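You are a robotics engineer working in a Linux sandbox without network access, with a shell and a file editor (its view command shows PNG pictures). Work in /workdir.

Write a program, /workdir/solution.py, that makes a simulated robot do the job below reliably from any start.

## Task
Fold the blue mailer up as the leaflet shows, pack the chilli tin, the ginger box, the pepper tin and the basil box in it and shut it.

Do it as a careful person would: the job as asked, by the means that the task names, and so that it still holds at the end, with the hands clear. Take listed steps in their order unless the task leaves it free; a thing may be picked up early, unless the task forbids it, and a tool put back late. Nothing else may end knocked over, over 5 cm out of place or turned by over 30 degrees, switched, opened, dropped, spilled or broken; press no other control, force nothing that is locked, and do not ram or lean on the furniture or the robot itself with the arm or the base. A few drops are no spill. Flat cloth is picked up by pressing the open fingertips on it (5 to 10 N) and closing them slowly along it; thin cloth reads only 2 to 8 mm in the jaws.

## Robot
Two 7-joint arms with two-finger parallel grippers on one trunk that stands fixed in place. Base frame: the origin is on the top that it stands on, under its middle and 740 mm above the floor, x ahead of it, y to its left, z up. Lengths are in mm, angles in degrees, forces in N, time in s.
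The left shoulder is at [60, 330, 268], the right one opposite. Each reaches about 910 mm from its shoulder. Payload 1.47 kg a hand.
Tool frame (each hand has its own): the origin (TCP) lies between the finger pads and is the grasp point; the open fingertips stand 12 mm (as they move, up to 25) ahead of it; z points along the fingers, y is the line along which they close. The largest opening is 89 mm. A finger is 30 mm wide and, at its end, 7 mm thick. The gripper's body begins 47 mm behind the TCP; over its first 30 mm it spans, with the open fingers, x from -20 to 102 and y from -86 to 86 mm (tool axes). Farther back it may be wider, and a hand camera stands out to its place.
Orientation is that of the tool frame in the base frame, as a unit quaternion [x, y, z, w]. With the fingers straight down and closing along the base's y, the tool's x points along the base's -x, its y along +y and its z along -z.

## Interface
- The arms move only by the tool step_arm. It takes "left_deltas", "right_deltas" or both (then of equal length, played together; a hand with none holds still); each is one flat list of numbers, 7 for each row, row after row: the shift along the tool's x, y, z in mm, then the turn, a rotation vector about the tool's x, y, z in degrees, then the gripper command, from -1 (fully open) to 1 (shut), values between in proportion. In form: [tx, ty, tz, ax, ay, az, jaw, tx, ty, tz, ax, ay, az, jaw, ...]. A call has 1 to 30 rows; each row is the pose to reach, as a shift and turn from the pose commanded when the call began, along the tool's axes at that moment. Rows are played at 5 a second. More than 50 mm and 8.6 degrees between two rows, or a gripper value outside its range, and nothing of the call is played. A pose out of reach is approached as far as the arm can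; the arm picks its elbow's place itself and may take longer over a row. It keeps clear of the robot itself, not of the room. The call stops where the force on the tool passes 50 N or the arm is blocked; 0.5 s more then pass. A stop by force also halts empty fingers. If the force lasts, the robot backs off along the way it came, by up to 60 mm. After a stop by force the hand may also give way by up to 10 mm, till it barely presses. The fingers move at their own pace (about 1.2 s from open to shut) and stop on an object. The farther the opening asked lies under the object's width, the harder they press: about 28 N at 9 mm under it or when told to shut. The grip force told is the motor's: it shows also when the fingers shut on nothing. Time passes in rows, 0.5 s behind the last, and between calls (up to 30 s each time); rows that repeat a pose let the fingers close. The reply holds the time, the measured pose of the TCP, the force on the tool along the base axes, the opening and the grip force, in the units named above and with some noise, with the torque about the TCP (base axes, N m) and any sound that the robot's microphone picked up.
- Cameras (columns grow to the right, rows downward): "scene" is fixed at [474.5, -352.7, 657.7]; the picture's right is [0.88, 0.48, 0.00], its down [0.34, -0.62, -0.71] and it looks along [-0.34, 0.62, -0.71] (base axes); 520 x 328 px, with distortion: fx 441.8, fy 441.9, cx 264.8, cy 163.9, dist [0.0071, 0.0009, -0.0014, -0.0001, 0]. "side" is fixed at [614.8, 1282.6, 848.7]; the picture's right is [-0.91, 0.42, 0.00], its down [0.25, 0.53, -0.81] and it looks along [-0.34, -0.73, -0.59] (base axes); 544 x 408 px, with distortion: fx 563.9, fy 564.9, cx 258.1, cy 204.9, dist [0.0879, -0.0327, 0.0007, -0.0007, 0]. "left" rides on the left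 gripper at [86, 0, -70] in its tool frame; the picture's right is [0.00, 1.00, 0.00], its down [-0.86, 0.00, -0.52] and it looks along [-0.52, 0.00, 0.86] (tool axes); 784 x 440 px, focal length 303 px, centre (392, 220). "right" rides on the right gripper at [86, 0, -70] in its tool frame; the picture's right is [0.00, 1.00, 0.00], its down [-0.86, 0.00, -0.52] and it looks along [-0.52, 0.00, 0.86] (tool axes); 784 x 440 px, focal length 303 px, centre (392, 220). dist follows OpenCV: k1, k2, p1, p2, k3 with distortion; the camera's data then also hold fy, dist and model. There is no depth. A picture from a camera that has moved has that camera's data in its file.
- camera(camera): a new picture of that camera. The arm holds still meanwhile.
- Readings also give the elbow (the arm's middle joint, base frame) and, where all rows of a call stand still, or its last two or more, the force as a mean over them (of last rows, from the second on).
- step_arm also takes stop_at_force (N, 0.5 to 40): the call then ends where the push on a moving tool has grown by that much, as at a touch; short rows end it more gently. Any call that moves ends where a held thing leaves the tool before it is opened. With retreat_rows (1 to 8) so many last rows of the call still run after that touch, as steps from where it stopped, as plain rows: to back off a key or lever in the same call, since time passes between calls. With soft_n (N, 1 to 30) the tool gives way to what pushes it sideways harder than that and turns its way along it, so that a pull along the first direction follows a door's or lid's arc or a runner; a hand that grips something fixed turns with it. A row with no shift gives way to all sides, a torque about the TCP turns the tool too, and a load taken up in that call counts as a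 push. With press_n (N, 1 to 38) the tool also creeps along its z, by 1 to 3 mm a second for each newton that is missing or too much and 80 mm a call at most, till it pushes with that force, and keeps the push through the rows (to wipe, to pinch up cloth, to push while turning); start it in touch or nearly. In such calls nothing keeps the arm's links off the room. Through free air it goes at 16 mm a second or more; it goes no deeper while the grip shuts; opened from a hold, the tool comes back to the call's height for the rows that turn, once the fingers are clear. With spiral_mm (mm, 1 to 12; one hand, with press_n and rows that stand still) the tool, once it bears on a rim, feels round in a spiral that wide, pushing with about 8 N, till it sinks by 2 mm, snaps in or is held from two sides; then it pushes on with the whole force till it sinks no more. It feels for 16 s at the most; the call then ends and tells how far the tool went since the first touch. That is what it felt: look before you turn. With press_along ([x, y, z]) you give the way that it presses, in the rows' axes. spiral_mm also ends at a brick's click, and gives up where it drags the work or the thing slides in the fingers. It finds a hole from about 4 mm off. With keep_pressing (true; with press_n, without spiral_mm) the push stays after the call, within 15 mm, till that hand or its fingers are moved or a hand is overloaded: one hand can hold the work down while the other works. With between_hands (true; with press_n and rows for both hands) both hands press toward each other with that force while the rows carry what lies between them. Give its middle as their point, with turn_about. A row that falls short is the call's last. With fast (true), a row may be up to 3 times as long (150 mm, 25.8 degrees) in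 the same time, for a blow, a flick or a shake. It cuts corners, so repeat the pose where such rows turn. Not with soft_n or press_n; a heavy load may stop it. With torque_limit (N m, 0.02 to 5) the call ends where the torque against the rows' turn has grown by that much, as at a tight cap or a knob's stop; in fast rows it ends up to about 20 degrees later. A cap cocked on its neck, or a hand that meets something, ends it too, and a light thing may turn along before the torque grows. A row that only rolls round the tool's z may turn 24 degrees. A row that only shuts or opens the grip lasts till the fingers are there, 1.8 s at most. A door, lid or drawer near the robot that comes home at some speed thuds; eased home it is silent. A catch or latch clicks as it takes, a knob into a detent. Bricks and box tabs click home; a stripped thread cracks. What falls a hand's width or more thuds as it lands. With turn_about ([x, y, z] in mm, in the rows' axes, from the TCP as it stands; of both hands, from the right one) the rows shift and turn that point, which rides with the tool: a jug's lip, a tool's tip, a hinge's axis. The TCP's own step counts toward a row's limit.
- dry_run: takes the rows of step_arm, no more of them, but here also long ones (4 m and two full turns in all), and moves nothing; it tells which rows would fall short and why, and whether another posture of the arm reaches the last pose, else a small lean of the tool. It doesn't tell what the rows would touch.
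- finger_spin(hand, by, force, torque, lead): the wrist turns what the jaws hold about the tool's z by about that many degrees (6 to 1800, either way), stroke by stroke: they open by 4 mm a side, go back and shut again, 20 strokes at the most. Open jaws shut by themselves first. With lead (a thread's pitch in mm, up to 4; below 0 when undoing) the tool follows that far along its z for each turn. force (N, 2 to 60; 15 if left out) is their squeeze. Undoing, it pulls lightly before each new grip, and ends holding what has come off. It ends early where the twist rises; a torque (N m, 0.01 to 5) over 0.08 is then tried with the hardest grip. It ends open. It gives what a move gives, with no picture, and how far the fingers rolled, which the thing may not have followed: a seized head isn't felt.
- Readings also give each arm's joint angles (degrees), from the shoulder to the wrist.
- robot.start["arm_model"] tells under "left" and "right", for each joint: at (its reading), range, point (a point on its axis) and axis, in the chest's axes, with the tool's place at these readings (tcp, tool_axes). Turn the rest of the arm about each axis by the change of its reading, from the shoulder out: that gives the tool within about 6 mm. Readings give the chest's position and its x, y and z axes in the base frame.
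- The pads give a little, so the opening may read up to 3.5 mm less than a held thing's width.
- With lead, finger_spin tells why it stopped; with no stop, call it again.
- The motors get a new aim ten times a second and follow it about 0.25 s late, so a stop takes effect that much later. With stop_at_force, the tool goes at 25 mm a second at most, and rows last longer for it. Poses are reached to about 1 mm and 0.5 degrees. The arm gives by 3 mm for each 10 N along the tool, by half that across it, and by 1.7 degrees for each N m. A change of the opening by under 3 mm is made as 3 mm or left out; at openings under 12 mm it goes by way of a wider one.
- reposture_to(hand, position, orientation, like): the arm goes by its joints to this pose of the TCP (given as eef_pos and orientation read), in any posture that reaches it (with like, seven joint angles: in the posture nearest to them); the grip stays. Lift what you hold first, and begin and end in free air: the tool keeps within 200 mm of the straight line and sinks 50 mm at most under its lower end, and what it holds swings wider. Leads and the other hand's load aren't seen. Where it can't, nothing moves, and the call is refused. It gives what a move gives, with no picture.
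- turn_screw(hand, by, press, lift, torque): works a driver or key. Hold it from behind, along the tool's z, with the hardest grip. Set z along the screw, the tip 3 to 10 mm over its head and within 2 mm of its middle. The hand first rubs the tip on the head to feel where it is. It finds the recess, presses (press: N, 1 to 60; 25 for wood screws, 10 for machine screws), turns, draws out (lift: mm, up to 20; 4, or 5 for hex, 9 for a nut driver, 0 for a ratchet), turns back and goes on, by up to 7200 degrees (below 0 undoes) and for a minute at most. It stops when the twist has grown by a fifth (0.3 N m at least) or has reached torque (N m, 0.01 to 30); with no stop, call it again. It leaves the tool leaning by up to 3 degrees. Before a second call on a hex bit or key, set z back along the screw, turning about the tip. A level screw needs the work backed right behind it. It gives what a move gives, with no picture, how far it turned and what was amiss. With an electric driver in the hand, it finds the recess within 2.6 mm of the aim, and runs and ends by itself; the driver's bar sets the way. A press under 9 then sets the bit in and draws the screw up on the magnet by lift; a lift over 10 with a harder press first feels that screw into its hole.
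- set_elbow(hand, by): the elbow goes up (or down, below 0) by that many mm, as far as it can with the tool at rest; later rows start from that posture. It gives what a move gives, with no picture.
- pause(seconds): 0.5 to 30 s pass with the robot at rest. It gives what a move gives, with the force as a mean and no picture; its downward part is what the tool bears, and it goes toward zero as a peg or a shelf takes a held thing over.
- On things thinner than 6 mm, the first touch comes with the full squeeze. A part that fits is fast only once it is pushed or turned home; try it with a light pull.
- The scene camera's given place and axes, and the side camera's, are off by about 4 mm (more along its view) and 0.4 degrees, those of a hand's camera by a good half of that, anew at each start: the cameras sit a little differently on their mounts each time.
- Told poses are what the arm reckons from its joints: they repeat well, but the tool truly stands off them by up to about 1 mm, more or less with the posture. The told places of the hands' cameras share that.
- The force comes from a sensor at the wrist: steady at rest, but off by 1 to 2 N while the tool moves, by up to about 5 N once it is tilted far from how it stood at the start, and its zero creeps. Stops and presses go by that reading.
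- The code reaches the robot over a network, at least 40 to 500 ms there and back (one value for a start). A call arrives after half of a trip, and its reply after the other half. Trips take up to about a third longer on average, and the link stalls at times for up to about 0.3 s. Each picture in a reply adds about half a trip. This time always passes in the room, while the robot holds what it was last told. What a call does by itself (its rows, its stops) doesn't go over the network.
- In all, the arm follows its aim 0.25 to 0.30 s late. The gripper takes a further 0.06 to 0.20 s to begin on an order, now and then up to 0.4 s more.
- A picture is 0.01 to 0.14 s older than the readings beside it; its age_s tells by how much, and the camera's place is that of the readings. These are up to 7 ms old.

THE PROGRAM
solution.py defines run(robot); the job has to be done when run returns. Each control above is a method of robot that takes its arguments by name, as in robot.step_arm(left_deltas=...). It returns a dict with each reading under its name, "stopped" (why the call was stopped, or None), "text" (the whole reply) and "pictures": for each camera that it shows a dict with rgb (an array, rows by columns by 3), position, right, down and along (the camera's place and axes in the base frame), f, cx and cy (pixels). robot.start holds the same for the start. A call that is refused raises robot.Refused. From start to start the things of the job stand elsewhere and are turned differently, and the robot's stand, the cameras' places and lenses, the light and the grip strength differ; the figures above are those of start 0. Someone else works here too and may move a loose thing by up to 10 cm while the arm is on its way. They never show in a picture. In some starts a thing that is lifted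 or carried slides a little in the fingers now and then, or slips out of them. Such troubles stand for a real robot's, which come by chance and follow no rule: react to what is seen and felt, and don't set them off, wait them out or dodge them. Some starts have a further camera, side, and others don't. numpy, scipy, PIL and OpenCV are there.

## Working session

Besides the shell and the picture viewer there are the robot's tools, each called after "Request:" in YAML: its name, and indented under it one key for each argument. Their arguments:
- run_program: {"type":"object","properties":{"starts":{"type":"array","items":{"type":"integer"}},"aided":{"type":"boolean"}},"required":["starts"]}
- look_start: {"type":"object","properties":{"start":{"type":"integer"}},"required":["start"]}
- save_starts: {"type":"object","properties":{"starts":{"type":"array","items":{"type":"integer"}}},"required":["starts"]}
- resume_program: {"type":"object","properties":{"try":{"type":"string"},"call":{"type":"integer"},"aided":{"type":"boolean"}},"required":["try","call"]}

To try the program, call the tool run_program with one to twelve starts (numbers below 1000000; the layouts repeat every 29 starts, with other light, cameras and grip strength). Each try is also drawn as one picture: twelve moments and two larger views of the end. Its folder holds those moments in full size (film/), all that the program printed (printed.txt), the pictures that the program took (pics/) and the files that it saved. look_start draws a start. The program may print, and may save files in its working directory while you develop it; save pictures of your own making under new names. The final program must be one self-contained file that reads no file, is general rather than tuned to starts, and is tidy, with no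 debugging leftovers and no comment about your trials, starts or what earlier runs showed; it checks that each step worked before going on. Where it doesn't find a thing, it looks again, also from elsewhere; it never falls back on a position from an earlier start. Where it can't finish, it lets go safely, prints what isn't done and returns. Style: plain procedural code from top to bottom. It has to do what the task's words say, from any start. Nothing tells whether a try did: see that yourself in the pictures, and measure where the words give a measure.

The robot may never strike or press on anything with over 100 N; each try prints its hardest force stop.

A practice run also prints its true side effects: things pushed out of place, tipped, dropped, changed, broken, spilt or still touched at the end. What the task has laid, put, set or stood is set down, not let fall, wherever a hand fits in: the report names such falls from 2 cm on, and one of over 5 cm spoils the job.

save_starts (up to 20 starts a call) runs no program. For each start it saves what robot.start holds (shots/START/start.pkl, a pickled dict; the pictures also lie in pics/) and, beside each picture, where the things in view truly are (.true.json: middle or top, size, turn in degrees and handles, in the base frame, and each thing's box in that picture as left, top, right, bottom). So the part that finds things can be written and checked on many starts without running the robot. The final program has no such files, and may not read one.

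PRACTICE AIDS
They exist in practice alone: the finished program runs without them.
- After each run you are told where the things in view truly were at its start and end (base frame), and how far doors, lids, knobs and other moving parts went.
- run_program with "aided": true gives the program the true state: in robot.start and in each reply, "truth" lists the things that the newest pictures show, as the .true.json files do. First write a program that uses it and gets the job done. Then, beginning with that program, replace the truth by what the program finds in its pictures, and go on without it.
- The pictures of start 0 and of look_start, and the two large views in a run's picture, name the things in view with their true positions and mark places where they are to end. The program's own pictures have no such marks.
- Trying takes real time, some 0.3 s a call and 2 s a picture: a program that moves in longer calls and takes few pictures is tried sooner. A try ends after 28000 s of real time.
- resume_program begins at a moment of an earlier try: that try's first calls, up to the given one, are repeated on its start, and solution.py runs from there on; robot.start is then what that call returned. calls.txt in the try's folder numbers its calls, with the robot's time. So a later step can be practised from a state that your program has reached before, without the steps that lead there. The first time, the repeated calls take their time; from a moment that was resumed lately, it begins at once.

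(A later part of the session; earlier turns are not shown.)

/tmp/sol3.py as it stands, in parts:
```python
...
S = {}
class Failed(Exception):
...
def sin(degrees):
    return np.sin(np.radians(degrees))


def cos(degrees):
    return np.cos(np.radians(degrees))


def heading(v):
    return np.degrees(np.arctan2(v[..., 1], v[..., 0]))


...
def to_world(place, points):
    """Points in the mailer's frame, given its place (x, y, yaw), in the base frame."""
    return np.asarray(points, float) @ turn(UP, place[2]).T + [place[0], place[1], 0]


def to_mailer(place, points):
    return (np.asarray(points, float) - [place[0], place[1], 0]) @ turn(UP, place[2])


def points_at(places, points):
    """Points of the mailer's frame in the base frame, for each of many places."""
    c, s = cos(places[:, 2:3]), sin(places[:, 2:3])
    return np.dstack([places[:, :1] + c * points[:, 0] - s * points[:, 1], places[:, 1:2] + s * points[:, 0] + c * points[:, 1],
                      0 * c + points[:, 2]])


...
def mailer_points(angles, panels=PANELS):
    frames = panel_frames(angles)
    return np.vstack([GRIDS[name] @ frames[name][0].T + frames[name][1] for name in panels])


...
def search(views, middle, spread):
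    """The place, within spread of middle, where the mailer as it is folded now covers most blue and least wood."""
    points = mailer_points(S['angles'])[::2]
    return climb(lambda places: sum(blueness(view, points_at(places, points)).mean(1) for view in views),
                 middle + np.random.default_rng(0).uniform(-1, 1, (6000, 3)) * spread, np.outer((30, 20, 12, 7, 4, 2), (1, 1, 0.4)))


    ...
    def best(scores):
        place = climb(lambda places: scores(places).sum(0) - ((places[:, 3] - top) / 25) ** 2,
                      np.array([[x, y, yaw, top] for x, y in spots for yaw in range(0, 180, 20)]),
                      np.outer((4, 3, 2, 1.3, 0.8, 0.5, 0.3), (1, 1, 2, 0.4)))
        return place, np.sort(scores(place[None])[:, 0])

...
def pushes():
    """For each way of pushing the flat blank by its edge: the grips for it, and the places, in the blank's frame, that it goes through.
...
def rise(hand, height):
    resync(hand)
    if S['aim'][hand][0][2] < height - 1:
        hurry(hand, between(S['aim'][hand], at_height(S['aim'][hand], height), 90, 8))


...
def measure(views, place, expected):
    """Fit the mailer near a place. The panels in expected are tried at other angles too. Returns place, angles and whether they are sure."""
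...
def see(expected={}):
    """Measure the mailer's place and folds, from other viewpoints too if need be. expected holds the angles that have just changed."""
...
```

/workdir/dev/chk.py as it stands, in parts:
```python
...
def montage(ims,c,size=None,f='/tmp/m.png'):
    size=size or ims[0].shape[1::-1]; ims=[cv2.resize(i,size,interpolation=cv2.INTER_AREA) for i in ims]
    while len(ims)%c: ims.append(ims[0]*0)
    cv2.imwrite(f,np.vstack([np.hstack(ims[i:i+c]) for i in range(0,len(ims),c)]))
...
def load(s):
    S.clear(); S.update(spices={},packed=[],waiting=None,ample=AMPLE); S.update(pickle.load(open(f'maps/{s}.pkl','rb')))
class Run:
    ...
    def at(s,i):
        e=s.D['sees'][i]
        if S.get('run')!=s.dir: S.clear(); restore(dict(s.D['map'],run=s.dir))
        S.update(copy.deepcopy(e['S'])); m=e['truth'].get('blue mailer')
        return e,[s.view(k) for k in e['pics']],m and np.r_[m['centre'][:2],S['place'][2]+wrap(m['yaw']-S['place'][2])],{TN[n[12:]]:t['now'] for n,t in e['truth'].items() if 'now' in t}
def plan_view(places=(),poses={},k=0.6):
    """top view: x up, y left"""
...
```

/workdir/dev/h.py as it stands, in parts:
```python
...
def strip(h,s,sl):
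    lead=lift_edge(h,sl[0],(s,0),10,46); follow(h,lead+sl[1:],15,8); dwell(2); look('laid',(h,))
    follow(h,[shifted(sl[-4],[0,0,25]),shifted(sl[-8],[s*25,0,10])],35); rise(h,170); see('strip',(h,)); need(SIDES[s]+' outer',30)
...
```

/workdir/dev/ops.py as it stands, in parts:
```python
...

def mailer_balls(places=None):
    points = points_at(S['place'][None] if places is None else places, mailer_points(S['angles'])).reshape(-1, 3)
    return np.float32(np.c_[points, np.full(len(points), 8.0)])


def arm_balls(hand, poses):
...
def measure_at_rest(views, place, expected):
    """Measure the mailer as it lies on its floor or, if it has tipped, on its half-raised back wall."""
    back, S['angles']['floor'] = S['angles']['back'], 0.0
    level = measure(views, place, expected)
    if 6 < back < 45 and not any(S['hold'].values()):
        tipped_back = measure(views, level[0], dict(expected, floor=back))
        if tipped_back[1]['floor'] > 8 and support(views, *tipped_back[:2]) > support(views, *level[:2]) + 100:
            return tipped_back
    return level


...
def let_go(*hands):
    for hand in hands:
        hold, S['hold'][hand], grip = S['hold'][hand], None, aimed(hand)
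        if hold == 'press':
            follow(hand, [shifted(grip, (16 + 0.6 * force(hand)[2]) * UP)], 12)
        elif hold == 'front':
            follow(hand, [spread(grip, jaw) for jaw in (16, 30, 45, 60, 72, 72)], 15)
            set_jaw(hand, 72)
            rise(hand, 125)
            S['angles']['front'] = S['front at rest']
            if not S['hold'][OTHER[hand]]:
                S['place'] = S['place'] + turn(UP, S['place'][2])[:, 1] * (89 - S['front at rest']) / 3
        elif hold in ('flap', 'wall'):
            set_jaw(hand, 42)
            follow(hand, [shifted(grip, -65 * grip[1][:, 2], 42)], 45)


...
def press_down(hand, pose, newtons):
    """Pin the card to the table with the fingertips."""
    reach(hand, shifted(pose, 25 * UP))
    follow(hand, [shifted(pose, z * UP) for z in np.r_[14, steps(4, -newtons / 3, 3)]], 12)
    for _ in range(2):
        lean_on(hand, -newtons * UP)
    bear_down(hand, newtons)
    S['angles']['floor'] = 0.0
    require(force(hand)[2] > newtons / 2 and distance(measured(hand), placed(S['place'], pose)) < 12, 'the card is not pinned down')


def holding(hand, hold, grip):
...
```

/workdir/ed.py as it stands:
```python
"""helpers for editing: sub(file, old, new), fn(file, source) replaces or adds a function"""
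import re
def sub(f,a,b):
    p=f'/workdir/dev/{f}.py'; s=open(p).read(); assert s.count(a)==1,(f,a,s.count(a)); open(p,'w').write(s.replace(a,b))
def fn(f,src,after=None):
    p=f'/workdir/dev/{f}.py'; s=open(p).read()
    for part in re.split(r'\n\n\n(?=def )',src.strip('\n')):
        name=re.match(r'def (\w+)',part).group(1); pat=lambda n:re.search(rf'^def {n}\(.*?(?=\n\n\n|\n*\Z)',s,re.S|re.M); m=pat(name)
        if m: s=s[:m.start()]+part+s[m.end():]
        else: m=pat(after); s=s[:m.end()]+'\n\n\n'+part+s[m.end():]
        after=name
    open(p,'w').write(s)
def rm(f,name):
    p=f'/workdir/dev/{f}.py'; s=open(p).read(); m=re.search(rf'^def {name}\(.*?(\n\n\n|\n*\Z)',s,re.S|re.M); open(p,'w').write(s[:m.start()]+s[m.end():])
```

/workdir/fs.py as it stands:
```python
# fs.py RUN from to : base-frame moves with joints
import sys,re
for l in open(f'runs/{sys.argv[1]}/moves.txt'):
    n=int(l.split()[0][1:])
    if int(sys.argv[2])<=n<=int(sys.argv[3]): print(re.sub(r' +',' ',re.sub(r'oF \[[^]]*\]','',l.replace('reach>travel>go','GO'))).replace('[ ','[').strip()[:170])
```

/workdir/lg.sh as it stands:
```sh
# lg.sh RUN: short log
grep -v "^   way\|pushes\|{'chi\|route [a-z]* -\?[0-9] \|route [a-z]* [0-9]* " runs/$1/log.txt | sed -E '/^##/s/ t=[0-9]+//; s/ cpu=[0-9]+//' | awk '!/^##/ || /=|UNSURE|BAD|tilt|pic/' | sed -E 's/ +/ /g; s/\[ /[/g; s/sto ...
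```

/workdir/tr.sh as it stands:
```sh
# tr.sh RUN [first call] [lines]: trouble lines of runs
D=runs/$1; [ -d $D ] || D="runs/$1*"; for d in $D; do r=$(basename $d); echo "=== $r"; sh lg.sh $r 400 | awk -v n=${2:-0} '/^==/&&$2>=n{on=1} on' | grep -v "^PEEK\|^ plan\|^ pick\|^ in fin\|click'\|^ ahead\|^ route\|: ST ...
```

View /tmp/m.png

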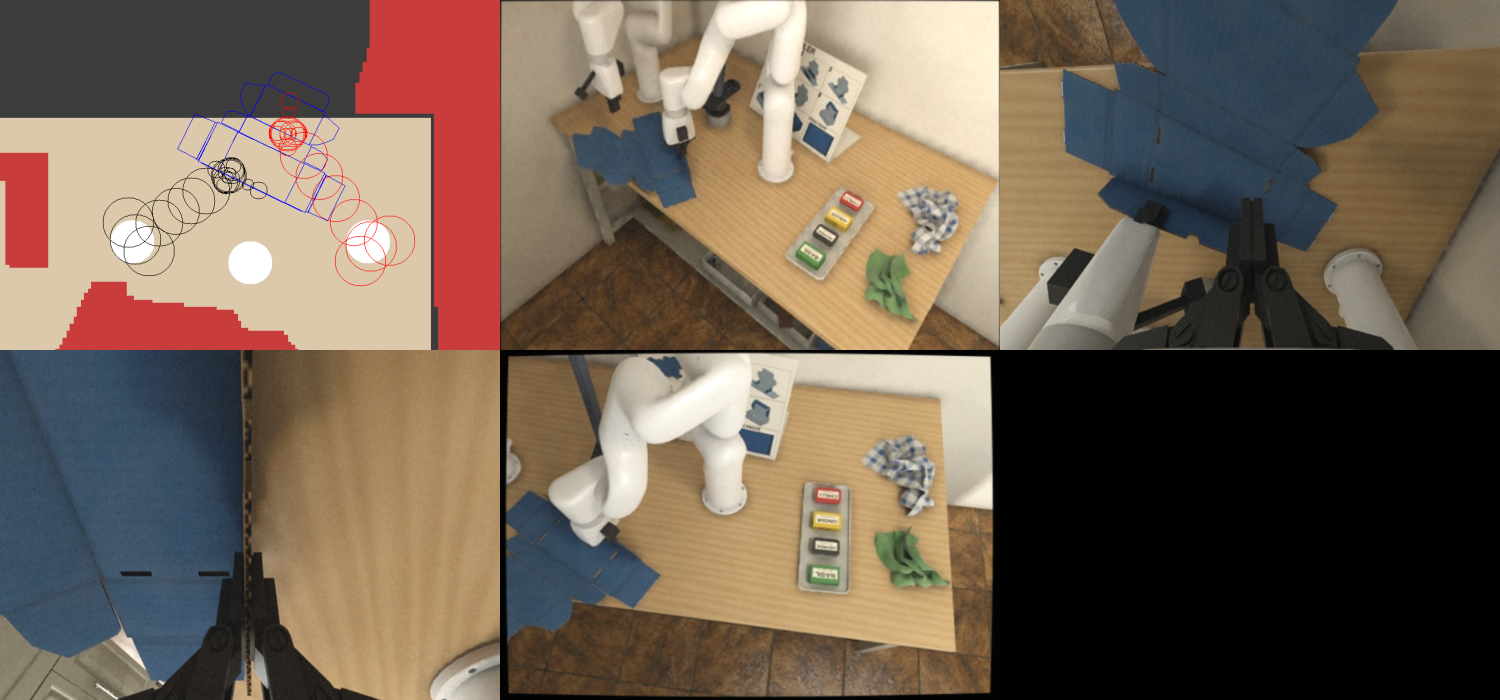

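```bash
cd /workdir && for d in runs/0{66,67,68,69,71,77}_start*; do awk -v d=$d '/^==/{st=$5} /tilt/&&!/tilt 33/{match($0,/tilt [0-9]+/); o=o" "st":"substr($0,RSTART+5,RLENGTH-5)} END{if(o)print d,o}' $d/log.txt | cut -c1-200; done; ls runs/077_start219/film; echo; sh lg.sh 077_start28 900 | cut -c1-150 | grep -v "^ pushes" | head -150 | grep -v "^## " | head -70
```

```text
runs/069_start13  raise_back:27 raise_back:28 raise_back:23
runs/069_start15  raise_back:5
runs/069_start18  raise_front:22 raise_front:22 raise_front:22 raise_front:22 raise_back:12 raise_back:12 raise_back:21 raise_back:21 raise_back:12 raise_back:12 raise_back:21
runs/071_start11  crease_back:16 crease_back:16 crease_back:12 crease_back:13 crease_back:13 crease_back:13 crease_back:13 crease_back:13 crease_back:13 crease_back:17 crease_back:12 crease_back:12 cr
runs/071_start28  shut_lid:12 shut_lid:12 shut_lid:12 shut_lid:12 shut_lid:12 shut_lid:12 shut_lid:12 shut_lid:12 shut_lid:12 shut_lid:12 shut_lid:12 shut_lid:12 shut_lid:11 shut_lid:11 shut_lid:11 sh
runs/077_start28  raise_back:8
00_0s.png
01_69s.png
02_115s.png
03_176s.png
04_233s.png
05_305s.png
06_401s.png
07_469s.png
08_536s.png
09_601s.png
10_668s.png
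11_796s.png

== 0 survey 
== 33 t=49 raise_front 
 refused left it found no way there; nothing moved [478.7 -89.5 -187.8 0. -0. 129.6] [60.2, -4.3, -5.5, 131.9, -0.4, 51.9, 5.3]
 plan 19 left (([-45, 44, 28.]), 0) [3]
raise front: the left arm fell short
== 227 t=437 raise_front 1
 plan 19 left (([-45, 40, 28.]), 90) [3]
== 264 t=505 crease_back 
 plan 22 right (([64, 102, 31.]), 45) [1]
== 323 t=618 raise_front 
 plan 23 right (([45, 44, 28.]), 0) [1]
== 352 t=669 raise_back 
 plan 11 left (([214, 0, 28.]), 0) [4]
== 399 t=756 fold_ears 1
 plan 7 right (([-72, -61.5, 55. ]), 180) [0 2]
== 464 t=892 raise_strip 1
 plan 15 right (([-72, -61.5, 55. ]), 180) [0]
== 481 t=932 fold_ears -1
 plan 13 right (([72, -61.5, 55. ]), 0) [0 0]
== 524 t=1029 roll_first_wall 1
 plan 27 left (([-102, 3.1, 79.5]), 180) [1 0]
 #583 t=1126 l roll_in>seat_tabs tip [99.3 14.9 19.8] F [4.4 -2.2 14. ] oF [1. 1.5 5.7] op 9.6 g13 ['heard: click, click']
== 590 t=1130 raise_strip -1
 plan 15 right (([72, -61.5, 55. ]), 0) [1]
== 624 t=1197 roll_second_wall -1
 plan 19 right (([72, -61.5, 55. ]), 0) [0]
 #638 t=1234 r roll_in>seat_tabs>lean_on tip [-99.4 13.1 15.9] F [2.2 2.4 25.3] oF [0.2 -1.4 -1.1] op 9.6 g10 ['heard: click, click']
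== 645 t=1239 pack chilli tin
 pick rooms -169 6
 plan 28 right None [0]
 in fingers [4.1 -5.8 -2.3] 0.12
== 692 t=1349 pack ginger box
 pick rooms -156 20
 plan 28 right None [0]
 in fingers [-2.4 5. -2. ] 0.65
== 721 t=1397 pack pepper tin
 pick rooms -151 20
 plan 29 right None [0]
 in fingers [-0.6 -0.2 -0.5] 0.93
== 752 t=1447 pack basil box
 pick rooms -148 20
 plan 29 right None [0]
 in fingers [-2.5 -0.4 -0.1] 0.73
== 781 t=1496 fold_wing 1
 plan 20 right (([-64, 64, 218.]), 0) [1]
== 835 t=1604 fold_wing -1
 plan 18 left (([64, 64, 218.]), 0) [0]
== 864 t=1658 tip_flap 
 plan 16 right (([-119, -22, 86.3]), 180) [4 3 0]
== 928 t=1763 fold_flap 
== 937 t=1783 shut_lid 
end 957 1824.1 266
```

```bash
cd /workdir && tr -s ' ' < runs/077_start214/log.txt | grep -v "^ pushes\|^ route" | cut -c1-120 | awk '!/^##/||NR%3==0' | head -70; sh tr.sh 077_start229; grep -B4 "fell short" runs/077_start229/log.txt | tr -s ' ' | cut -c1-200
```

```text
== 0 t=0 cpu=1 survey 
 {'chi': [289, -513], 'gin': [357, -469], 'pep': [424, -425], 'bas': [491, -382]}
== 34 t=43 cpu=36 raise_front 
## 51 see2 t=96 [ 132.5 -255.3 -72.8] [-0.5 0.7 0.2] s0.5 602/608 
## 71 see5 t=120 [ 119.6 -234.8 -52.6] [0.6 0.2 0.4] s0.7 470/495 
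## 96 see8 t=159 [ 70.7 -212.6 -12.7] [-0.3 0.4 0.3] s0.6 545/561 
## 128 see11 t=227 [ 96.6 -139.9 20.1] [-0.4 0.1 0.1] s0.5 602/619 
## 154 see14 t=261 [ 107.3 -178.8 -3.4] [ 0.3 0.2 -0.4] s0.5 492/498 
## 188 see17 t=324 [ 102.5 -249.4 -3.5] [-0.5 -0.4 0.5] s0.7 310/350 
## 212 see20 t=363 [ 100.9 -143.6 33.3] [0.9 0.4 0.3] s0.7 473/495 
## 234 see23 t=390 [ 92. -194.8 11.7] [ 0. 0.2 -0.3] s0.7 418/462 
## 262 see26 t=433 [ 86.4 -198.3 -0.2] [-0.6 0.7 -0.2] s0.6 522/533 
## 285 see29 t=474 [ 95.4 -124.3 32.7] [ 0.4 -0.3 -0.3] s0.5 371/379 
## 316 see32 t=522 [ 113.2 -126.2 43.2] [0.2 0.8 0.2] s0.8 505/523 
## 338 see35 t=551 [ 112.2 -177.7 21.5] [0.2 0.3 0.5] s0.6 417/451 
## 364 see38 t=598 [ 100.1 -185.2 20.4] [0.1 0.8 0.4] s0.7 468/489 
## 391 see41 t=640 [ 92.9 -209.8 10. ] [-0.1 0.2 -0. ] s0.8 423/443 
## 414 see44 t=671 [ 56.7 -92.4 37.6] [ 0.7 0.6 -0.4] s0.6 627/659 
## 440 see47 t=720 [ 78.2 -120.5 37.6] [ 0.2 0.5 -0.4] s0.6 566/588 
## 471 see50 t=775 [ 94.5 -201.9 1.3] [0.5 0.1 0.3] s0.6 571/588 
 plan -59 left (array([-45., 44., 28.]), 180) [2]
raise front: the arms have no room at the mailer
== 495 t=819 cpu=156 raise_front 1
## 499 see53 t=819 [ 101.5 -127.3 34. ] [ 0.5 -0.3 0. ] s0.8 607/627 front=-0/0 back=-0/-0 lid=0 flap=-0 rfe=-1/0 rbe=-0
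## 521 see56 t=858 [ 99.9 -152.9 23.4] [-0.1 1.1 0.4] s0.8 401/422 
## 544 see59 t=885 [ 62.5 -75.6 42.7] [ 0.5 0.4 -0.3] s0.6 574/602 
## 569 see62 t=925 [ 109.3 -127.2 42.5] [0.3 0.8 0.5] s0.6 437/449 
## 596 see65 t=969 [ 89.6 -107.1 53.6] [-0.4 0.9 -0.4] s0.6 486/491 
## 623 see68 t=1019 [ 96.1 -187. 19.7] [ 0.1 1. -0.3] s0.6 367/404 
## 648 see71 t=1048 [ 46.5 -213.9 2.1] [0.5 0.1 0.1] s0.7 511/544 
## 667 see74 t=1078 [ 53. -165.6 23. ] [-0. 0.4 -0. ] s0.8 415/440 
 plan -58 left (array([45., 44., 28.]), 180) [2]
raise front: the arms have no room at the mailer
== 681 t=1100 cpu=206 raise_front 2
 plan -58 left (array([45., 44., 28.]), 180) [2]
raise front: the arms have no room at the mailer
== 689 t=1117 cpu=218 raise_front 3
## 693 see77 t=1117 [ 43.5 -142.6 29.5] [ 0.5 0.4 -0.5] s0.6 601/624 front=1/-0 back=1/0 lid=-1 flap=-3 rfe=-1/-0 rbe=-0
 plan -58 left (array([45., 44., 28.]), 180) [2]
raise front: the arms have no room at the mailer
== 697 t=1135 cpu=230 raise_front 4
 plan -58 left (array([45., 44., 28.]), 180) [2]
raise front: the arms have no room at the mailer
FAILED raise front
end 701 1134.8 243
=== 077_start229
== 34 t=40 raise_front 
raise front: the left arm fell short
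== 692 t=1043 shut_lid 
end 713 1078.9 156
## 40 see1 t=76 [257. 195.6 83.9] [ 1. -0.4 -0.1] s0.8 433/484 
## 49 see2 t=86 [231.3 201.3 91.1] [ 1.3 -0.7 0.1] s0.6 642/676 
 plan 23 left (array([-45., 44., 28.]), 0) [3]
## 55 see3 t=92 [231.2 201.4 91.1] [ 1.2 -0.6 0.1] s0.7 474/525 
raise front: the left arm fell short
```

```bash
cd /workdir && export OMP_NUM_THREADS=1 OPENBLAS_NUM_THREADS=1 && python - <<'E'
from ed import *
fn('ops','''def mailer_balls(places=None):
    states = [S['angles']] + [dict(S['angles'], floor=S['angles']['back'])] * may_tip()
    points = points_at(S['place'][None] if places is None else places, np.vstack([mailer_points(state) for state in states])).reshape(-1, 3)
    return np.float32(np.c_[points, np.full(len(points), 8.0)])
''')
sub('ops',"def mailer_balls(places=None):",'''def may_tip():
    """Whether the mailer lies loose with its back wall so little raised that it can tip over onto that."""
    return bool(6 < S['angles']['back'] < 45) and not any(S['hold'].values())


def mailer_balls(places=None):''')
sub('ops',"""    back, S['angles']['floor'] = S['angles']['back'], 0.0
    level = measure(views, place, expected)
    if 6 < back < 45 and not any(S['hold'].values()):
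        tipped_back = measure(views, level[0], dict(expected, floor=back))""","""    S['angles']['floor'] = 0.0
    level = measure(views, place, expected)
    if may_tip():
        tipped_back = measure(views, level[0], dict(expected, floor=S['angles']['back']))""")
sub('ops',"""            rise(hand, 125)
            S['angles']['front'] = S['front at rest']""","""            rise(hand, 160 if may_tip() else 125)
            S['angles']['front'] = S['front at rest']""")
E
python fs.py 077_start229 56 68; echo; grep -B3 "fell short" runs/077_start28/log.txt | tr -s ' '| cut -c1-150; python fs.py 077_start28 212 226
```

```text
#56 t=94 r press_down>GO tip [-45.1 43.7 28.2] F [0.2 -0.4 0.1] op 0.0 g20 [72 21 2 121 -1 38 -14]
#57 t=96 r press_down tip [-44.2 43.6 1.6] F [-4.9 0.1 12.5] op 0.0 g23 [72 24 2 121 -2 34 -14]
#58 t=98 r press_down>lean_on tip [-44.2 43.6 1.4] F [-5.3 1.6 19.4] op 0.0 g22 [72 24 2 121 -2 34 -14]
#59 t=99 r press_down>lean_on tip [-44.1 43.6 1.4] F [-2.9 0.3 21.2] op 0.0 g22 [72 24 2 121 -2 33 -14]
#60 t=100 r press_down>bear_down tip [-44.1 43.6 1.4] F [-3.8 0.6 23.1] op 0.0 g22 [72 24 2 121 -2 33 -14]
#61 t=102 l lift_edge>touch_table>GO tip [27.8 -145. 21. ] F [-0.2 0.4 0.1] op 0.0 g22 [6 -4 10 157 2 26 16]
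#62 t=104 l lift_edge>touch_table tip [28. -145.2 0. ] F [0.1 0.6 0.1] op 0.0 g23 stopped in row 8 (left hand): force [6 0 10 157 0 21 18]
#63 t=106 l lift_edge tip [28.5 -138.7 1.8] F [3.8 -8.6 -0.2] op 0.0 g22 [6 -1 11 159 0 20 18]
#64 t=108 r lift_edge>lean_on tip [-44. 43.9 1.4] F [-2. 6.3 23.1] op 0.0 g22 [72 24 3 121 -2 33 -14]
#65 t=109 r lift_edge>bear_down tip [-44. 43.9 1.4] F [-2.2 6.2 23. ] op 0.0 g22 [72 24 3 121 -2 33 -14]
#66 t=114 l lift_edge tip [27.8 -67.5 38.3] F [0. 0.2 -0.2] op 0.0 g23 [12 -23 12 170 9 32 17]
#67 t=116 l rise tip [28.2 -67.4 145.5] F [0. 0. 0.3] op 0.0 g23 [12 -41 9 161 7 59 17]
#68 t=118 l watch>go>swing tip [124.3 -211.5 195.2] F [0.1 0.3 0. ] op 0.0 g23 [0 -16 0 135 0 61 -21]

 route left 3 [304.3 28.7 170. ] [247.6 98.6 170. ] [350.1 330. 345. ] [440.1 330. 345. ]
 route right -1 [ 367.5 -553.4 345. ] [ 294.7 -500.5 345. ] [145.2 70. 125. ] [163.9 158. 125. ]
## 207 see19 t=395 [206.8 205.3 91.1] [-0.2 0.3 0.1] s0.8 415/438 
raise front: the left arm fell short
#212 t=406 r press_down>bear_down tip [-44.4 43.2 2.2] F [-3.2 1.3 22.5] op 0.0 g22 [74 24 3 122 -2 33 -11]
#213 t=408 l lift_edge>touch_table>GO tip [27.7 -144. 20.7] F [0.3 -0. 0. ] op 0.0 g20 [3 -8 15 162 5 26 14]
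#214 t=411 l lift_edge>touch_table tip [27.9 -145.4 -0.7] F [0.2 0.4 0.4] op 0.0 g21 stopped in row 9 (left hand): force [2 -3 16 162 2 21 16]
#215 t=413 l lift_edge tip [28.2 -139.2 1.3] F [3.8 -7.8 0.2] op 0.0 g22 [3 -5 16 164 3 20 16]
#216 t=415 r lift_edge>lean_on tip [-44.4 43.3 2.2] F [-2.3 5. 22.5] op 0.0 g22 [74 24 3 122 -2 33 -11]
#217 t=417 r lift_edge>bear_down tip [-44.4 43.3 2.2] F [-2.3 5. 22.5] op 0.0 g22 [74 24 3 122 -2 33 -11]
#218 t=422 l lift_edge tip [28.1 -68.3 37.2] F [0.2 -0.1 0. ] op 0.0 g21 [12 -30 16 174 14 34 15]
#219 t=424 l rise tip [28. -68.4 144.6] F [0.3 0.2 -0.4] op 0.0 g20 [11 -48 12 164 10 63 15]
#220 t=426 l watch>go>swing tip [120.5 -235.7 195.2] F [0. 0.3 -0.1] op 0.0 g20 [0 -16 0 135 0 61 -24]
#221 t=427 l watch>go tip [120.1 -235.2 195.1] F [0. 0.2 0. ] op 0.0 g21 [0 -16 0 135 0 61 -24]
#222 t=428 r let_go tip [-50.9 40.8 19. ] F [0.1 0.1 0.1] op 0.0 g21 [73 21 3 122 -2 35 -11]
#223 t=430 r rise tip [-51.5 41.2 143. ] F [0.1 0.4 -0.8] op 0.0 g22 [72 8 5 117 0 54 -12]
#224 t=433 r watch>go>swing tip [-207.2 -39.9 195. ] F [0. 0. 0.1] op 0.0 g22 [57 -16 2 135 0 61 79]
#225 t=434 r watch>go tip [-207.1 -39.8 194.9] F [0.1 -0. 0.1] op 0.0 g22 [57 -16 2 135 0 61 79]
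#226 t=435 l watch>go tip [120.3 -235.4 194.9] F [0.2 0.2 0. ] op 0.0 g20 [0 -16 0 135 0 61 -24]
```

```bash
cd /workdir && python - <<'E'
import glob,re
out=[]
for d in sorted(glob.glob('runs/069_*')+glob.glob('runs/071_*')+glob.glob('runs/077_*')):
    L=[l for l in open(d+'/moves.txt')]
    tip=lambda l:[float(x) for x in re.search(r'tip \[([^]]*)\]',l).group(1).split()]
    F=lambda l:[float(x) for x in re.search(r' F \[([^]]*)\]',l).group(1).split()]
    for i,l in enumerate(L):
        if re.search(r'lift_edge>touch_table tip',l):
            nx=[m for m in L[i+1:i+6] if 'lift_edge tip' in m]
            if abs(tip(l)[0])<60: out.append((tip(nx[0])[2],d[5:],tip(l)[2],F(nx[0]),tip(nx[1])[1:],nx[0].split('[')[-1].split()[3]))
for o in sorted(out)[::-1][:16]+sorted(out)[:3]: print(*o)
E
```

```text
2.1 077_start229 -0.1 [2.1, -5.5, 0.4] [-121.1, 42.9] 159
2.0 077_start216 -0.5 [1.9, -8.2, -0.4] [-105.7, 37.8] 152
2.0 077_start211 -0.5 [3.2, -9.4, -0.5] [-117.1, 43.9] 159
1.9 077_start28 -0.6 [3.8, -7.7, 0.8] [-121.1, 42.0] 164
1.8 077_start229 0.0 [3.8, -8.6, -0.2] [-67.5, 38.3] 159
1.7 071_start23 -0.6 [2.0, -7.4, 0.0] [-118.7, 44.1] 150
1.6 077_start219 -0.8 [3.4, -8.8, 0.0] [-122.0, 42.7] 155
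1.6 071_start25 -0.3 [3.1, -8.1, -0.8] [-120.3, 43.8] 155
1.5 077_start203 -0.3 [2.1, -8.3, -0.2] [-121.4, 43.6] 158
1.5 071_start19 -0.5 [3.5, -8.5, 0.1] [-119.8, 44.0] 162
1.3 077_start28 -0.7 [3.8, -7.8, 0.2] [-68.3, 37.2] 164
1.3 069_start15 -0.9 [-2.3, -8.1, -0.2] [-119.7, 43.4] 155
1.2 071_start15 -0.9 [-3.8, -8.0, 0.0] [-119.7, 43.2] 155
0.7 069_start13 -0.8 [3.1, -8.8, -0.4] [-121.2, 42.9] 152
0.6 077_start7 -0.1 [0.9, -8.3, 0.6] [-119.1, 44.6] 109
0.6 069_start18 -0.6 [1.1, -7.5, 0.0] [-116.7, 43.6] 131
-0.7 077_start223 -0.6 [-0.7, -8.4, 1.0] [-126.6, 37.4] 174
-0.6 071_start28 -0.5 [-1.0, -8.5, 0.7] [-127.0, 38.0] 172
-0.3 071_start17 -0.4 [0.3, -7.4, 0.3] [-121.7, 41.4] 131
```

```bash
cd /workdir && export OMP_NUM_THREADS=1 OPENBLAS_NUM_THREADS=1 && python - <<'E'
exec(open('dev/chk.py').read())
R=Run('077_start214')
prev=None; L=open(R.dir+'/log.txt').read().splitlines()
import re
plans={}
last=None
for l in L:
    if l.strip().startswith('pushes'): 
        w=l.split(); 
        if w[1]=='0': best=None
        if best is None or int(w[3])<best[0]: best=(int(w[3]),w[1],re.search(r'\[.*\]',l).group(0))
        last=best
    m=re.match(r'## \d+ see(\d+)',l)
    if m and last: plans[int(m.group(1))]=last; last=None
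for i,e in enumerate(R.D['sees'][:34]):
    if i in plans: print('PLAN',plans[i])
    got=e['got'][0]; exp=e['S']['place']
    if prev is not None and np.linalg.norm(exp-prev)>3: print(i,'d',exp-prev,'miss',got-exp,'->',got)
    prev=got
e,V,pl,A=R.at(11)
ims=[plan_view([R.D['sees'][k]['got'][0] for k in ks]) for ks in ((0,8),(11,17))]
montage(ims,2)
E
```

```text
PLAN (276, '9', '[ 127.2 -121.    65.8]')
2 d [ 24.7 -40.2 -28.5] miss [-2.8 -6.5  1.6] -> [ 132.5 -255.3  -72.8]
4 d [-6.3 12.9 22.2] miss [-7.   7.6 -1.9] -> [ 119.7 -235.   -52.6]
6 d [-17.2  13.   34.8] miss [-14.4   5.2  -3.2] -> [  88.  -216.6  -21. ]
PLAN (224, '7', '[ 114.  -100.3   66.5]')
8 d [-14.3   4.2   9. ] miss [-2.9 -0.7 -0.7] -> [  70.7 -212.6  -12.7]
10 d [38.7 65.8 35.9] miss [-11.5   7.5  -2.9] -> [  97.8 -139.7   20.3]
PLAN (169, '5', '[113.2 -96.7  68.1]')
12 d [32.7 11.5 -1. ] miss [ 0.4 -2.2 -1.2] -> [ 129.7 -130.6   18. ]
14 d [-22.3 -43.3 -23. ] miss [ 0.  -5.5  1.5] -> [ 107.3 -178.8   -3.4]
16 d [ -4.8 -70.    0. ] miss [-0.  -0.6 -0.1] -> [ 102.8 -249.2   -3.5]
18 d [29.1 70.5 35.9] miss [-14.8   3.8  -2.9] -> [ 116.7 -175.1   29.5]
PLAN (558, '11', '[118.5 -72.5  55.3]')
20 d [-13.6  30.4   3.6] miss [-2.3  0.2  0.1] -> [ 100.9 -143.6   33.3]
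22 d [-10.8 -46.8 -22.8] miss [ 2.5 -4.1  1.4] -> [  92.  -194.5   11.8]
24 d [-36.2  -3.3 -10.2] miss [-1.4  2.2  0.7] -> [  54.4 -195.9    2.3]
26 d [34.5 -0.1 -1.1] miss [-1.4 -2.1 -1.3] -> [  86.4 -198.3   -0.2]
28 d [25.4 71.8 35.9] miss [-16.5   2.2  -3. ] -> [  95.5 -124.5   32.7]
PLAN (326, '4', '[113.1 -97.4  57.1]')
30 d [-0.8 24.3 11.4] miss [-5.8 -0.6 -0.8] -> [  88.9 -100.7   43.3]
32 d [ 24.2 -25.6  -0.1] miss [-0.1 -0.4 -0. ] -> [ 113.2 -126.2   43.2]
```

View /tmp/m.png

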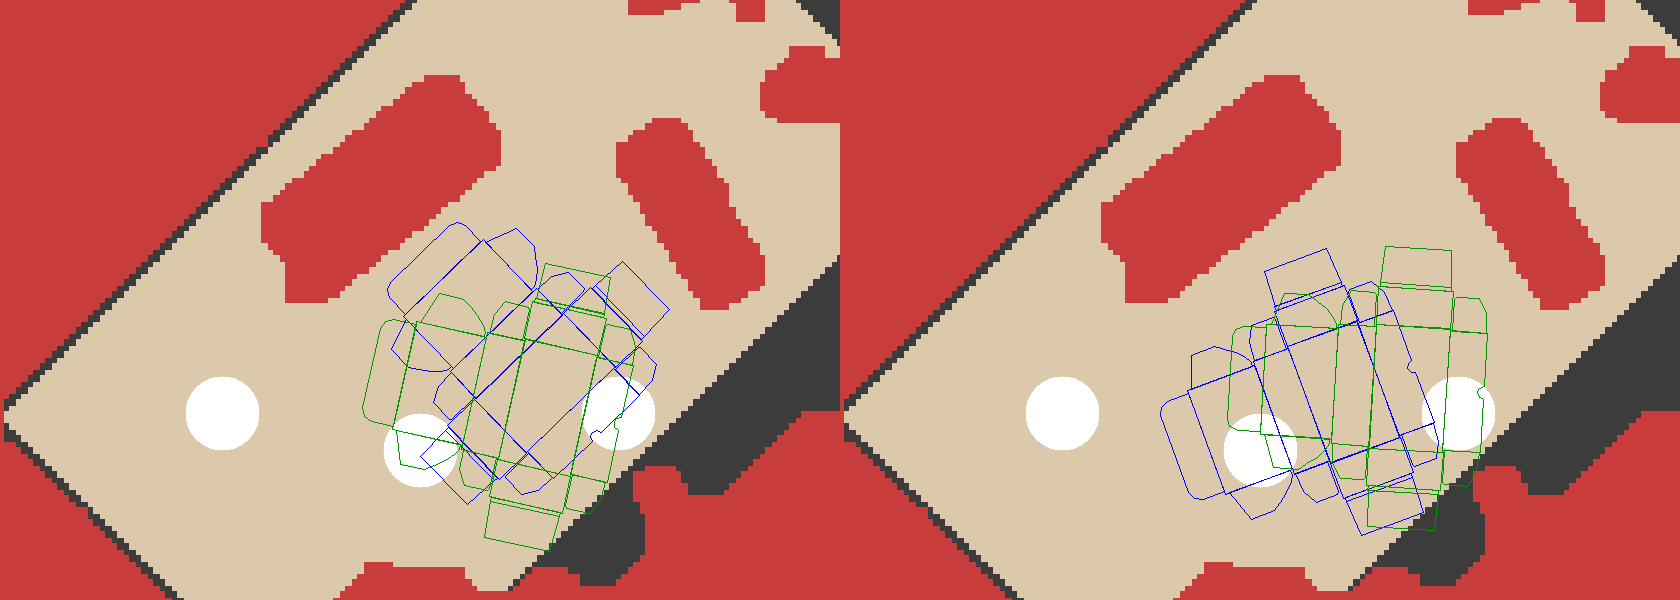

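```bash
cd /workdir && export OMP_NUM_THREADS=1 OPENBLAS_NUM_THREADS=1 && grep -n -A12 "def drag" dev/*.py dev_bak[1-4]/ops.py | cut -c1-170 | head -30; cat > /tmp/pf.py <<'E'
exec(open('dev/chk.py').read())
P=list(pushes()); data=[]
for d in sorted(glob.glob('runs/06[5-9]_*')+glob.glob('runs/071_*')+glob.glob('runs/077_*')):
    try: D=pickle.load(open(d+'/dbg.pkl','rb'))
    except Exception: continue
    prev=None
    for e in D['sees']:
        got=e['got'][0]; exp=e['S']['place']
        if prev is not None and np.linalg.norm(exp-prev)>3 and e['S']['angles']['front']<10:
            loc=lambda p:np.r_[to_mailer(prev,p*[1,1,0])[:2],p[2]-prev[2]]
            dd=[np.linalg.norm((p[-1]-loc(exp))*[1,1,3]) for g,p in P]; k=np.argmin(dd)
            if dd[k]<4: data.append((k,loc(got)-loc(exp)+P[k][1][-1],d))
        prev=got
pickle.dump([(P[k][0][0],P[k][1],g,d) for k,g,d in data],open('/tmp/pushes.pkl','wb'))
print(len(data))
by={}
for k,g,d in data: by.setdefault(k,[]).append(g)
for k in sorted(by):
    g,p=P[k]; c=g[0][0]+15*g[0][1][:,0]
    if len(p)>8: print(c[:2],round(heading(g[0][1][:,0])),len(p),p[-1],len(by[k]),'miss',np.mean(by[k],0)-p[-1],'sd',np.std(by[k],0))
E
python /tmp/pf.py | tr -s ' '
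```

```text
139
[ 80. -124.] 90 15 [10. 62.7 13.4] 1 miss [-9.2 -0.9 -0.3] sd [0. 0. 0.]
[ 80. -124.] 90 23 [ 9.1 99.1 21. ] 2 miss [-10.3 -2.7 -0.4] sd [0.1 1.1 0. ]
[ 130. -124.] 90 15 [15.1 55. 18.5] 1 miss [ -1.1 -15.6 -4.2] sd [0. 0. 0.]
[ 130. -124.] 90 23 [15.5 87.7 29. ] 4 miss [-10.7 -18.2 -8.7] sd [6.2 9. 3.7]
[-50. 300.5] -90 15 [ 16.1 -65. 9. ] 1 miss [-1.3 -1.2 -1. ] sd [0. 0. 0.]
[ 0. 300.5] -90 15 [ -0. -70. 0.] 4 miss [-1.1 -0.4 -0.1] sd [1.1 0.4 0.1]
[ 0. 300.5] -90 23 [ -0. -110. 0.] 1 miss [-2.7 -0.8 -0.2] sd [0. 0. 0.]
[156.5 -88. ] 180 23 [-108.7 30.4 -32.2] 3 miss [2.6 0.5 3.2] sd [6.1 8. 0.8]
[234. -35.] 180 15 [-76. 10.4 -16.4] 1 miss [-3.5 3.2 2.3] sd [0. 0. 0.]
[234. -35.] 180 23 [-117.1 25.9 -25.8] 1 miss [-2.1 3.5 3.9] sd [0. 0. 0.]
[234. 35.] 180 15 [-76.3 4.3 -6.8] 1 miss [-2.9 0.8 0.9] sd [0. 0. 0.]
[234. 35.] 180 23 [-119.4 10.8 -10.7] 1 miss [-2.2 0.4 1.4] sd [0. 0. 0.]
[145.5 197. ] 180 23 [-46. -10.7 28.4] 2 miss [-7.2 -5.4 -2.3] sd [0.2 0.2 0. ]
[ 87. 266.] 180 15 [-13.8 -2.1 22.2] 3 miss [-9.2 -4.2 -2.1] sd [0.2 0.2 0.1]
[ 87. 266.] 180 23 [-21. -5.7 34.8] 4 miss [-13.6 -8. -3.3] sd [0.6 0.6 0.1]
[212. 56.6] -90 15 [-35.2 -32.9 -22.8] 7 miss [ 2.2 -3. 2.6] sd [3.8 2.6 1.5]
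[212. 56.6] -90 23 [-60.2 -44.7 -35.9] 3 miss [-0.8 -8.4 2.1] sd [0.4 0.4 0.2]
[212. -56.6] 90 15 [20.7 44.2 22.8] 8 miss [-7.8 -3. -4.2] sd [3.7 9.9 3.3]
[212. -56.6] 90 23 [24.2 72. 35.9] 15 miss [-13.6 -1.6 -5.4] sd [ 4.8 11.9 4.4]
[-156.5 -88. ] 0 15 [71.3 12.3 20.5] 5 miss [ 0.4 4.9 -0.9] sd [1. 0.9 0.2]
[-156.5 -88. ] 0 23 [108.7 30.4 32.2] 2 miss [-1.3 6.6 -0.8] sd [0.5 0.5 0.3]
[-234. -35.] 0 15 [76. 10.4 16.4] 2 miss [ 2.6 3.9 -2.3] sd [0.6 1.1 0.2]
[-234. -35.] 0 23 [117.1 25.9 25.8] 3 miss [-11.7 -6.6 -4.6] sd [16.8 11.9 2. ]
[-145.5 197. ] 0 23 [ 46. -10.7 -28.4] 1 miss [ 2.7 -6.5 1.6] sd [0. 0. 0.]
[-212. 56.6] -90 23 [ 60.2 -44.7 35.9] 1 miss [ 1.5 -9.6 -2.1] sd [0. 0. 0.]
```

```bash
cd /workdir && export OMP_NUM_THREADS=1 OPENBLAS_NUM_THREADS=1 && cat > /tmp/pf2.py <<'E'
exec(open('dev/chk.py').read())
from scipy.optimize import least_squares
data=pickle.load(open('/tmp/pushes.pkl','rb'))
def sim(g,path,cy,c,ax,mu):
    n0=g[1][:,0][:2]; p0=(g[0]+15*g[1][:,0])[:2]; com=np.array([0,cy]); x=com.copy(); th=0.
    R=lambda t:np.array([[np.cos(t),-np.sin(t)],[np.sin(t),np.cos(t)]])
    F=[to_world(p,[*p0,0])[:2] for p in path]; t0=np.array([-n0[1],n0[0]])
    for a,b in zip(F,F[1:]):
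        r=R(-th)@(a-x); v=R(-th)@(b-a); J=np.array([[1,0,-r[1]],[0,1,r[0]]]); A=np.diag([ax,1,1/c**2]); M=J@A@J.T
        f=np.linalg.solve(M,v)
        if abs(f@t0)>mu*(f@n0):
            f=n0+mu*np.sign(f@t0)*t0; f=f*(v@n0)/(n0@M@f)
        w=A@J.T@f; x=x+R(th+w[2]/2)@w[:2]; th+=w[2]
    return np.r_[x-R(th)@com,np.degrees(th)]
def res(q): return np.array([(sim(g,p,*q)-got)*[1,1,3] for g,p,got,d in data])
for q0 in ([72,145,1,1],[72,160,1,0.1],[60,160,1,0.3]):
    r=least_squares(lambda q:res(q).ravel(),q0,loss='cauchy',f_scale=2,x_scale=[10,10,.1,.1],diff_step=1e-2)
    e=np.linalg.norm(res(r.x),axis=1); print(np.round(r.x,2).tolist(),np.percentile(e,[50,75,90]),np.percentile(np.linalg.norm(res(q0),axis=1),[50,75,90]))
for (g,p,got,d),ee in zip(data,res(r.x)):
    if np.linalg.norm(ee)>9: print(d[5:],(g[0]+15*g[1][:,0])[:2],len(p),ee)
E
python /tmp/pf2.py | tr -s ' '
```

```text
[56.21, 160.54, 0.99, 1.0] [ 6.4 11.1 16.1] [ 8.1 13.4 17.9]
[55.56, 162.62, 0.95, -0.01] [ 4.4 8.9 15.6] [ 6.3 11. 16.1]
[56.22, 160.54, 0.99, 0.3] [ 6.4 11.1 16.1] [ 6.4 11.2 16.1]
066_start1 [ 40. -124.] 8 [ 2.3 10.3 2. ]
066_start6 [ 130. -124.] 8 [2.1 7.4 6.9]
066_start7 [156.5 -88. ] 23 [-16.9 9.7 -6.5]
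067_start1 [ 40. -124.] 8 [1.9 9. 1.7]
067_start11 [212. -56.6] 23 [11. -0. 6.2]
067_start11 [212. -56.6] 8 [ 2.5 9.6 13.1]
067_start11 [ 130. -124.] 8 [8.8 3.5 7.4]
067_start11 [212. 56.6] 15 [-10.2 -8.1 -8.2]
067_start15 [-234. -35.] 23 [40.2 17.6 16. ]
067_start28 [ 130. -124.] 23 [13.2 16. 21.1]
067_start28 [ 80. -124.] 8 [ 2.6 15.7 6.7]
067_start28 [212. -56.6] 23 [12.1 0. 6.7]
067_start28 [-156.5 -88. ] 23 [ 7.5 -7.2 -4.9]
067_start6 [ 130. -124.] 8 [1.1 8.6 7.1]
069_start11 [212. -56.6] 23 [ 1.5 19.7 29.2]
069_start11 [212. -56.6] 23 [-2.7 32.8 42. ]
069_start11 [212. -56.6] 15 [ 0.9 21.1 25.3]
069_start11 [212. -56.6] 23 [ 0. 34. 42.9]
069_start11 [212. -56.6] 8 [3.9 6.3 8. ]
069_start14 [234. -35.] 23 [-2.9 -8.9 -5.6]
069_start15 [-234. -35.] 23 [ 8. -3.6 5.4]
069_start20 [212. -56.6] 15 [-1.1 24.6 27.9]
069_start20 [ 130. -124.] 8 [ 1.3 11.2 8.3]
069_start20 [212. -56.6] 8 [ 2.2 9.3 12.8]
069_start28 [212. -56.6] 23 [10.6 -1.8 7. ]
069_start28 [ 130. -124.] 23 [ 0.2 14.9 14.7]
069_start28 [212. 56.6] 15 [ -9.2 -3.8 -10.2]
069_start28 [212. -56.6] 15 [ 4. 6.3 12.1]
069_start28 [ 130. -124.] 15 [ 0.5 17.3 11.1]
071_start11 [212. -56.6] 23 [10.8 0.7 5.4]
071_start15 [-234. -35.] 15 [-0.7 -8.7 2.7]
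071_start15 [-234. -35.] 23 [ 1.9 -10.3 1.9]
071_start28 [212. -56.6] 23 [11.6 -1.7 6.5]
071_start28 [ 130. -124.] 23 [16.5 36.4 42.3]
077_start214 [212. -56.6] 23 [ 8.2 -0.4 4.6]
077_start214 [212. -56.6] 23 [10.4 1.4 4.6]
077_start214 [212. -56.6] 23 [11.8 2.2 5. ]
077_start214 [212. -56.6] 23 [12. 0.6 5.3]
077_start214 [ 130. -124.] 8 [8.5 2.4 6. ]
077_start214 [ 80. -124.] 23 [10.1 3.3 -0.9]
077_start214 [212. -56.6] 23 [11.9 1.9 5.5]
077_start214 [ 80. -124.] 15 [ 9.2 1.8 -0.3]
077_start214 [ 130. -124.] 8 [9.5 2.9 8.1]
077_start214 [212. -56.6] 23 [13. 0.9 5.9]
077_start214 [212. -56.6] 15 [10.3 -0.2 3.6]
077_start214 [ 130. -124.] 8 [8.2 2.5 6.9]
077_start229 [ 130. -124.] 8 [6.6 2. 5.8]
077_start28 [212. -56.6] 23 [11.6 -1.7 6.5]
077_start28 [ 130. -124.] 23 [ 7.7 15.8 16.7]
077_start28 [ 80. -124.] 23 [10.2 5.4 -0.9]
077_start28 [-156.5 -88. ] 23 [ 6.5 -8.1 -3.3]
077_start7 [156.5 -88. ] 23 [-4.7 -7.8 -0.9]
```

```bash
cd /workdir && grep -n -i "drag" dev/*.py dev_bak*/ops*.py dev_bak*/steps.py 2>/dev/null | cut -c1-200 | head; grep -h "prepare>push tip" runs/077_start214/moves.txt | head -12 | tr -s ' ' | cut -c1-150; grep -n -A14 "def slide\|def shift_blank\|def slid" dev/ops_old.py dev/ops_v2.py | cut -c1-170 | head -40
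```

```text
dev/m11.py:16:        print('DRAG',n,jaw,mm,d,a,'->',to_world(S['place'],[0,75,0])-to_world(p0,[0,75,0]),S['place'][2]-p0[2],f0,f,st)
 #45 t=93 l prepare>push tip [ -0.7 240. -0.2] F [-0.5 0.3 0.2] oF [ 0. -0.4 0.2] op 0.0 g17 [ 60 15 -1 136 0 28 -15]
 #46 t=95 l prepare>push tip [-165.8 197.1 19.7] F [ 0.1 0.2 -0.2] oF [ 0.3 -0.5 0.3] op 0.0 g18 [ 60 11 -1 137 0 31 -15]
 #60 t=114 r prepare>push tip [-21. 282.5 -0.6] F [ 0.1 -0.3 0.2] oF [0.1 0.2 0. ] op 0.0 g16 [ 22 8 5 147 -2 24 -99]
 #61 t=116 r prepare>push tip [107.8 265.7 20.3] F [-0.1 -0.3 -0.2] oF [0. 0.2 0.1] op 0.0 g16 [ 21 4 5 147 -1 28 -101]
 #74 t=133 r prepare>push tip [-24.2 282.5 0. ] F [ 0.2 -0.4 0. ] oF [ 0.1 -0.1 0.1] op 0.0 g15 [ 30 10 15 145 -6 25 -98]
 #75 t=136 r prepare>push tip [-89. 271.7 0. ] F [ 0.1 -0.2 0.2] oF [-0.1 0.2 0. ] op 0.0 g16 [ 35 10 19 144 -8 25 -99]
 #76 t=138 r prepare>push tip [108.6 266.6 19.8] F [-0.2 -0.3 -0.2] oF [ 0.1 -0.1 0.1] op 0.0 g16 [ 33 7 21 143 -5 29 -102]
 #90 t=156 r prepare>push tip [113.1 218.1 -0.8] F [ 0.1 -0.4 0.4] oF [-0.2 0.2 0.2] op 0.0 g16 [ 46 3 6 154 -1 22 -114]
 #91 t=158 r prepare>push tip [166.6 196.8 19.1] F [-0.4 0.1 0.2] oF [-0.1 0.1 -0.1] op 0.0 g16 [ 45 0 6 153 0 27 -116]
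 #111 t=196 l prepare>push tip [243.8 66.3 0.1] F [-0.1 -0.1 0.1] oF [0.2 0. 0. ] op 0.0 g17 [ 63 38 0 97 0 43 -15]
 #112 t=199 l prepare>push tip [237.4 138.7 -0.4] F [0.2 0.4 0.1] oF [ 0.1 -0.3 0.5] op 0.0 g17 [ 61 29 -1 113 1 37 -8]
 #113 t=201 l prepare>push tip [212.3 -77.5 19.8] F [ 0.4 0.2 -0.1] oF [-0.1 -0.2 0.2] op 0.0 g17 [ 61 27 -1 111 1 40 -8]
```

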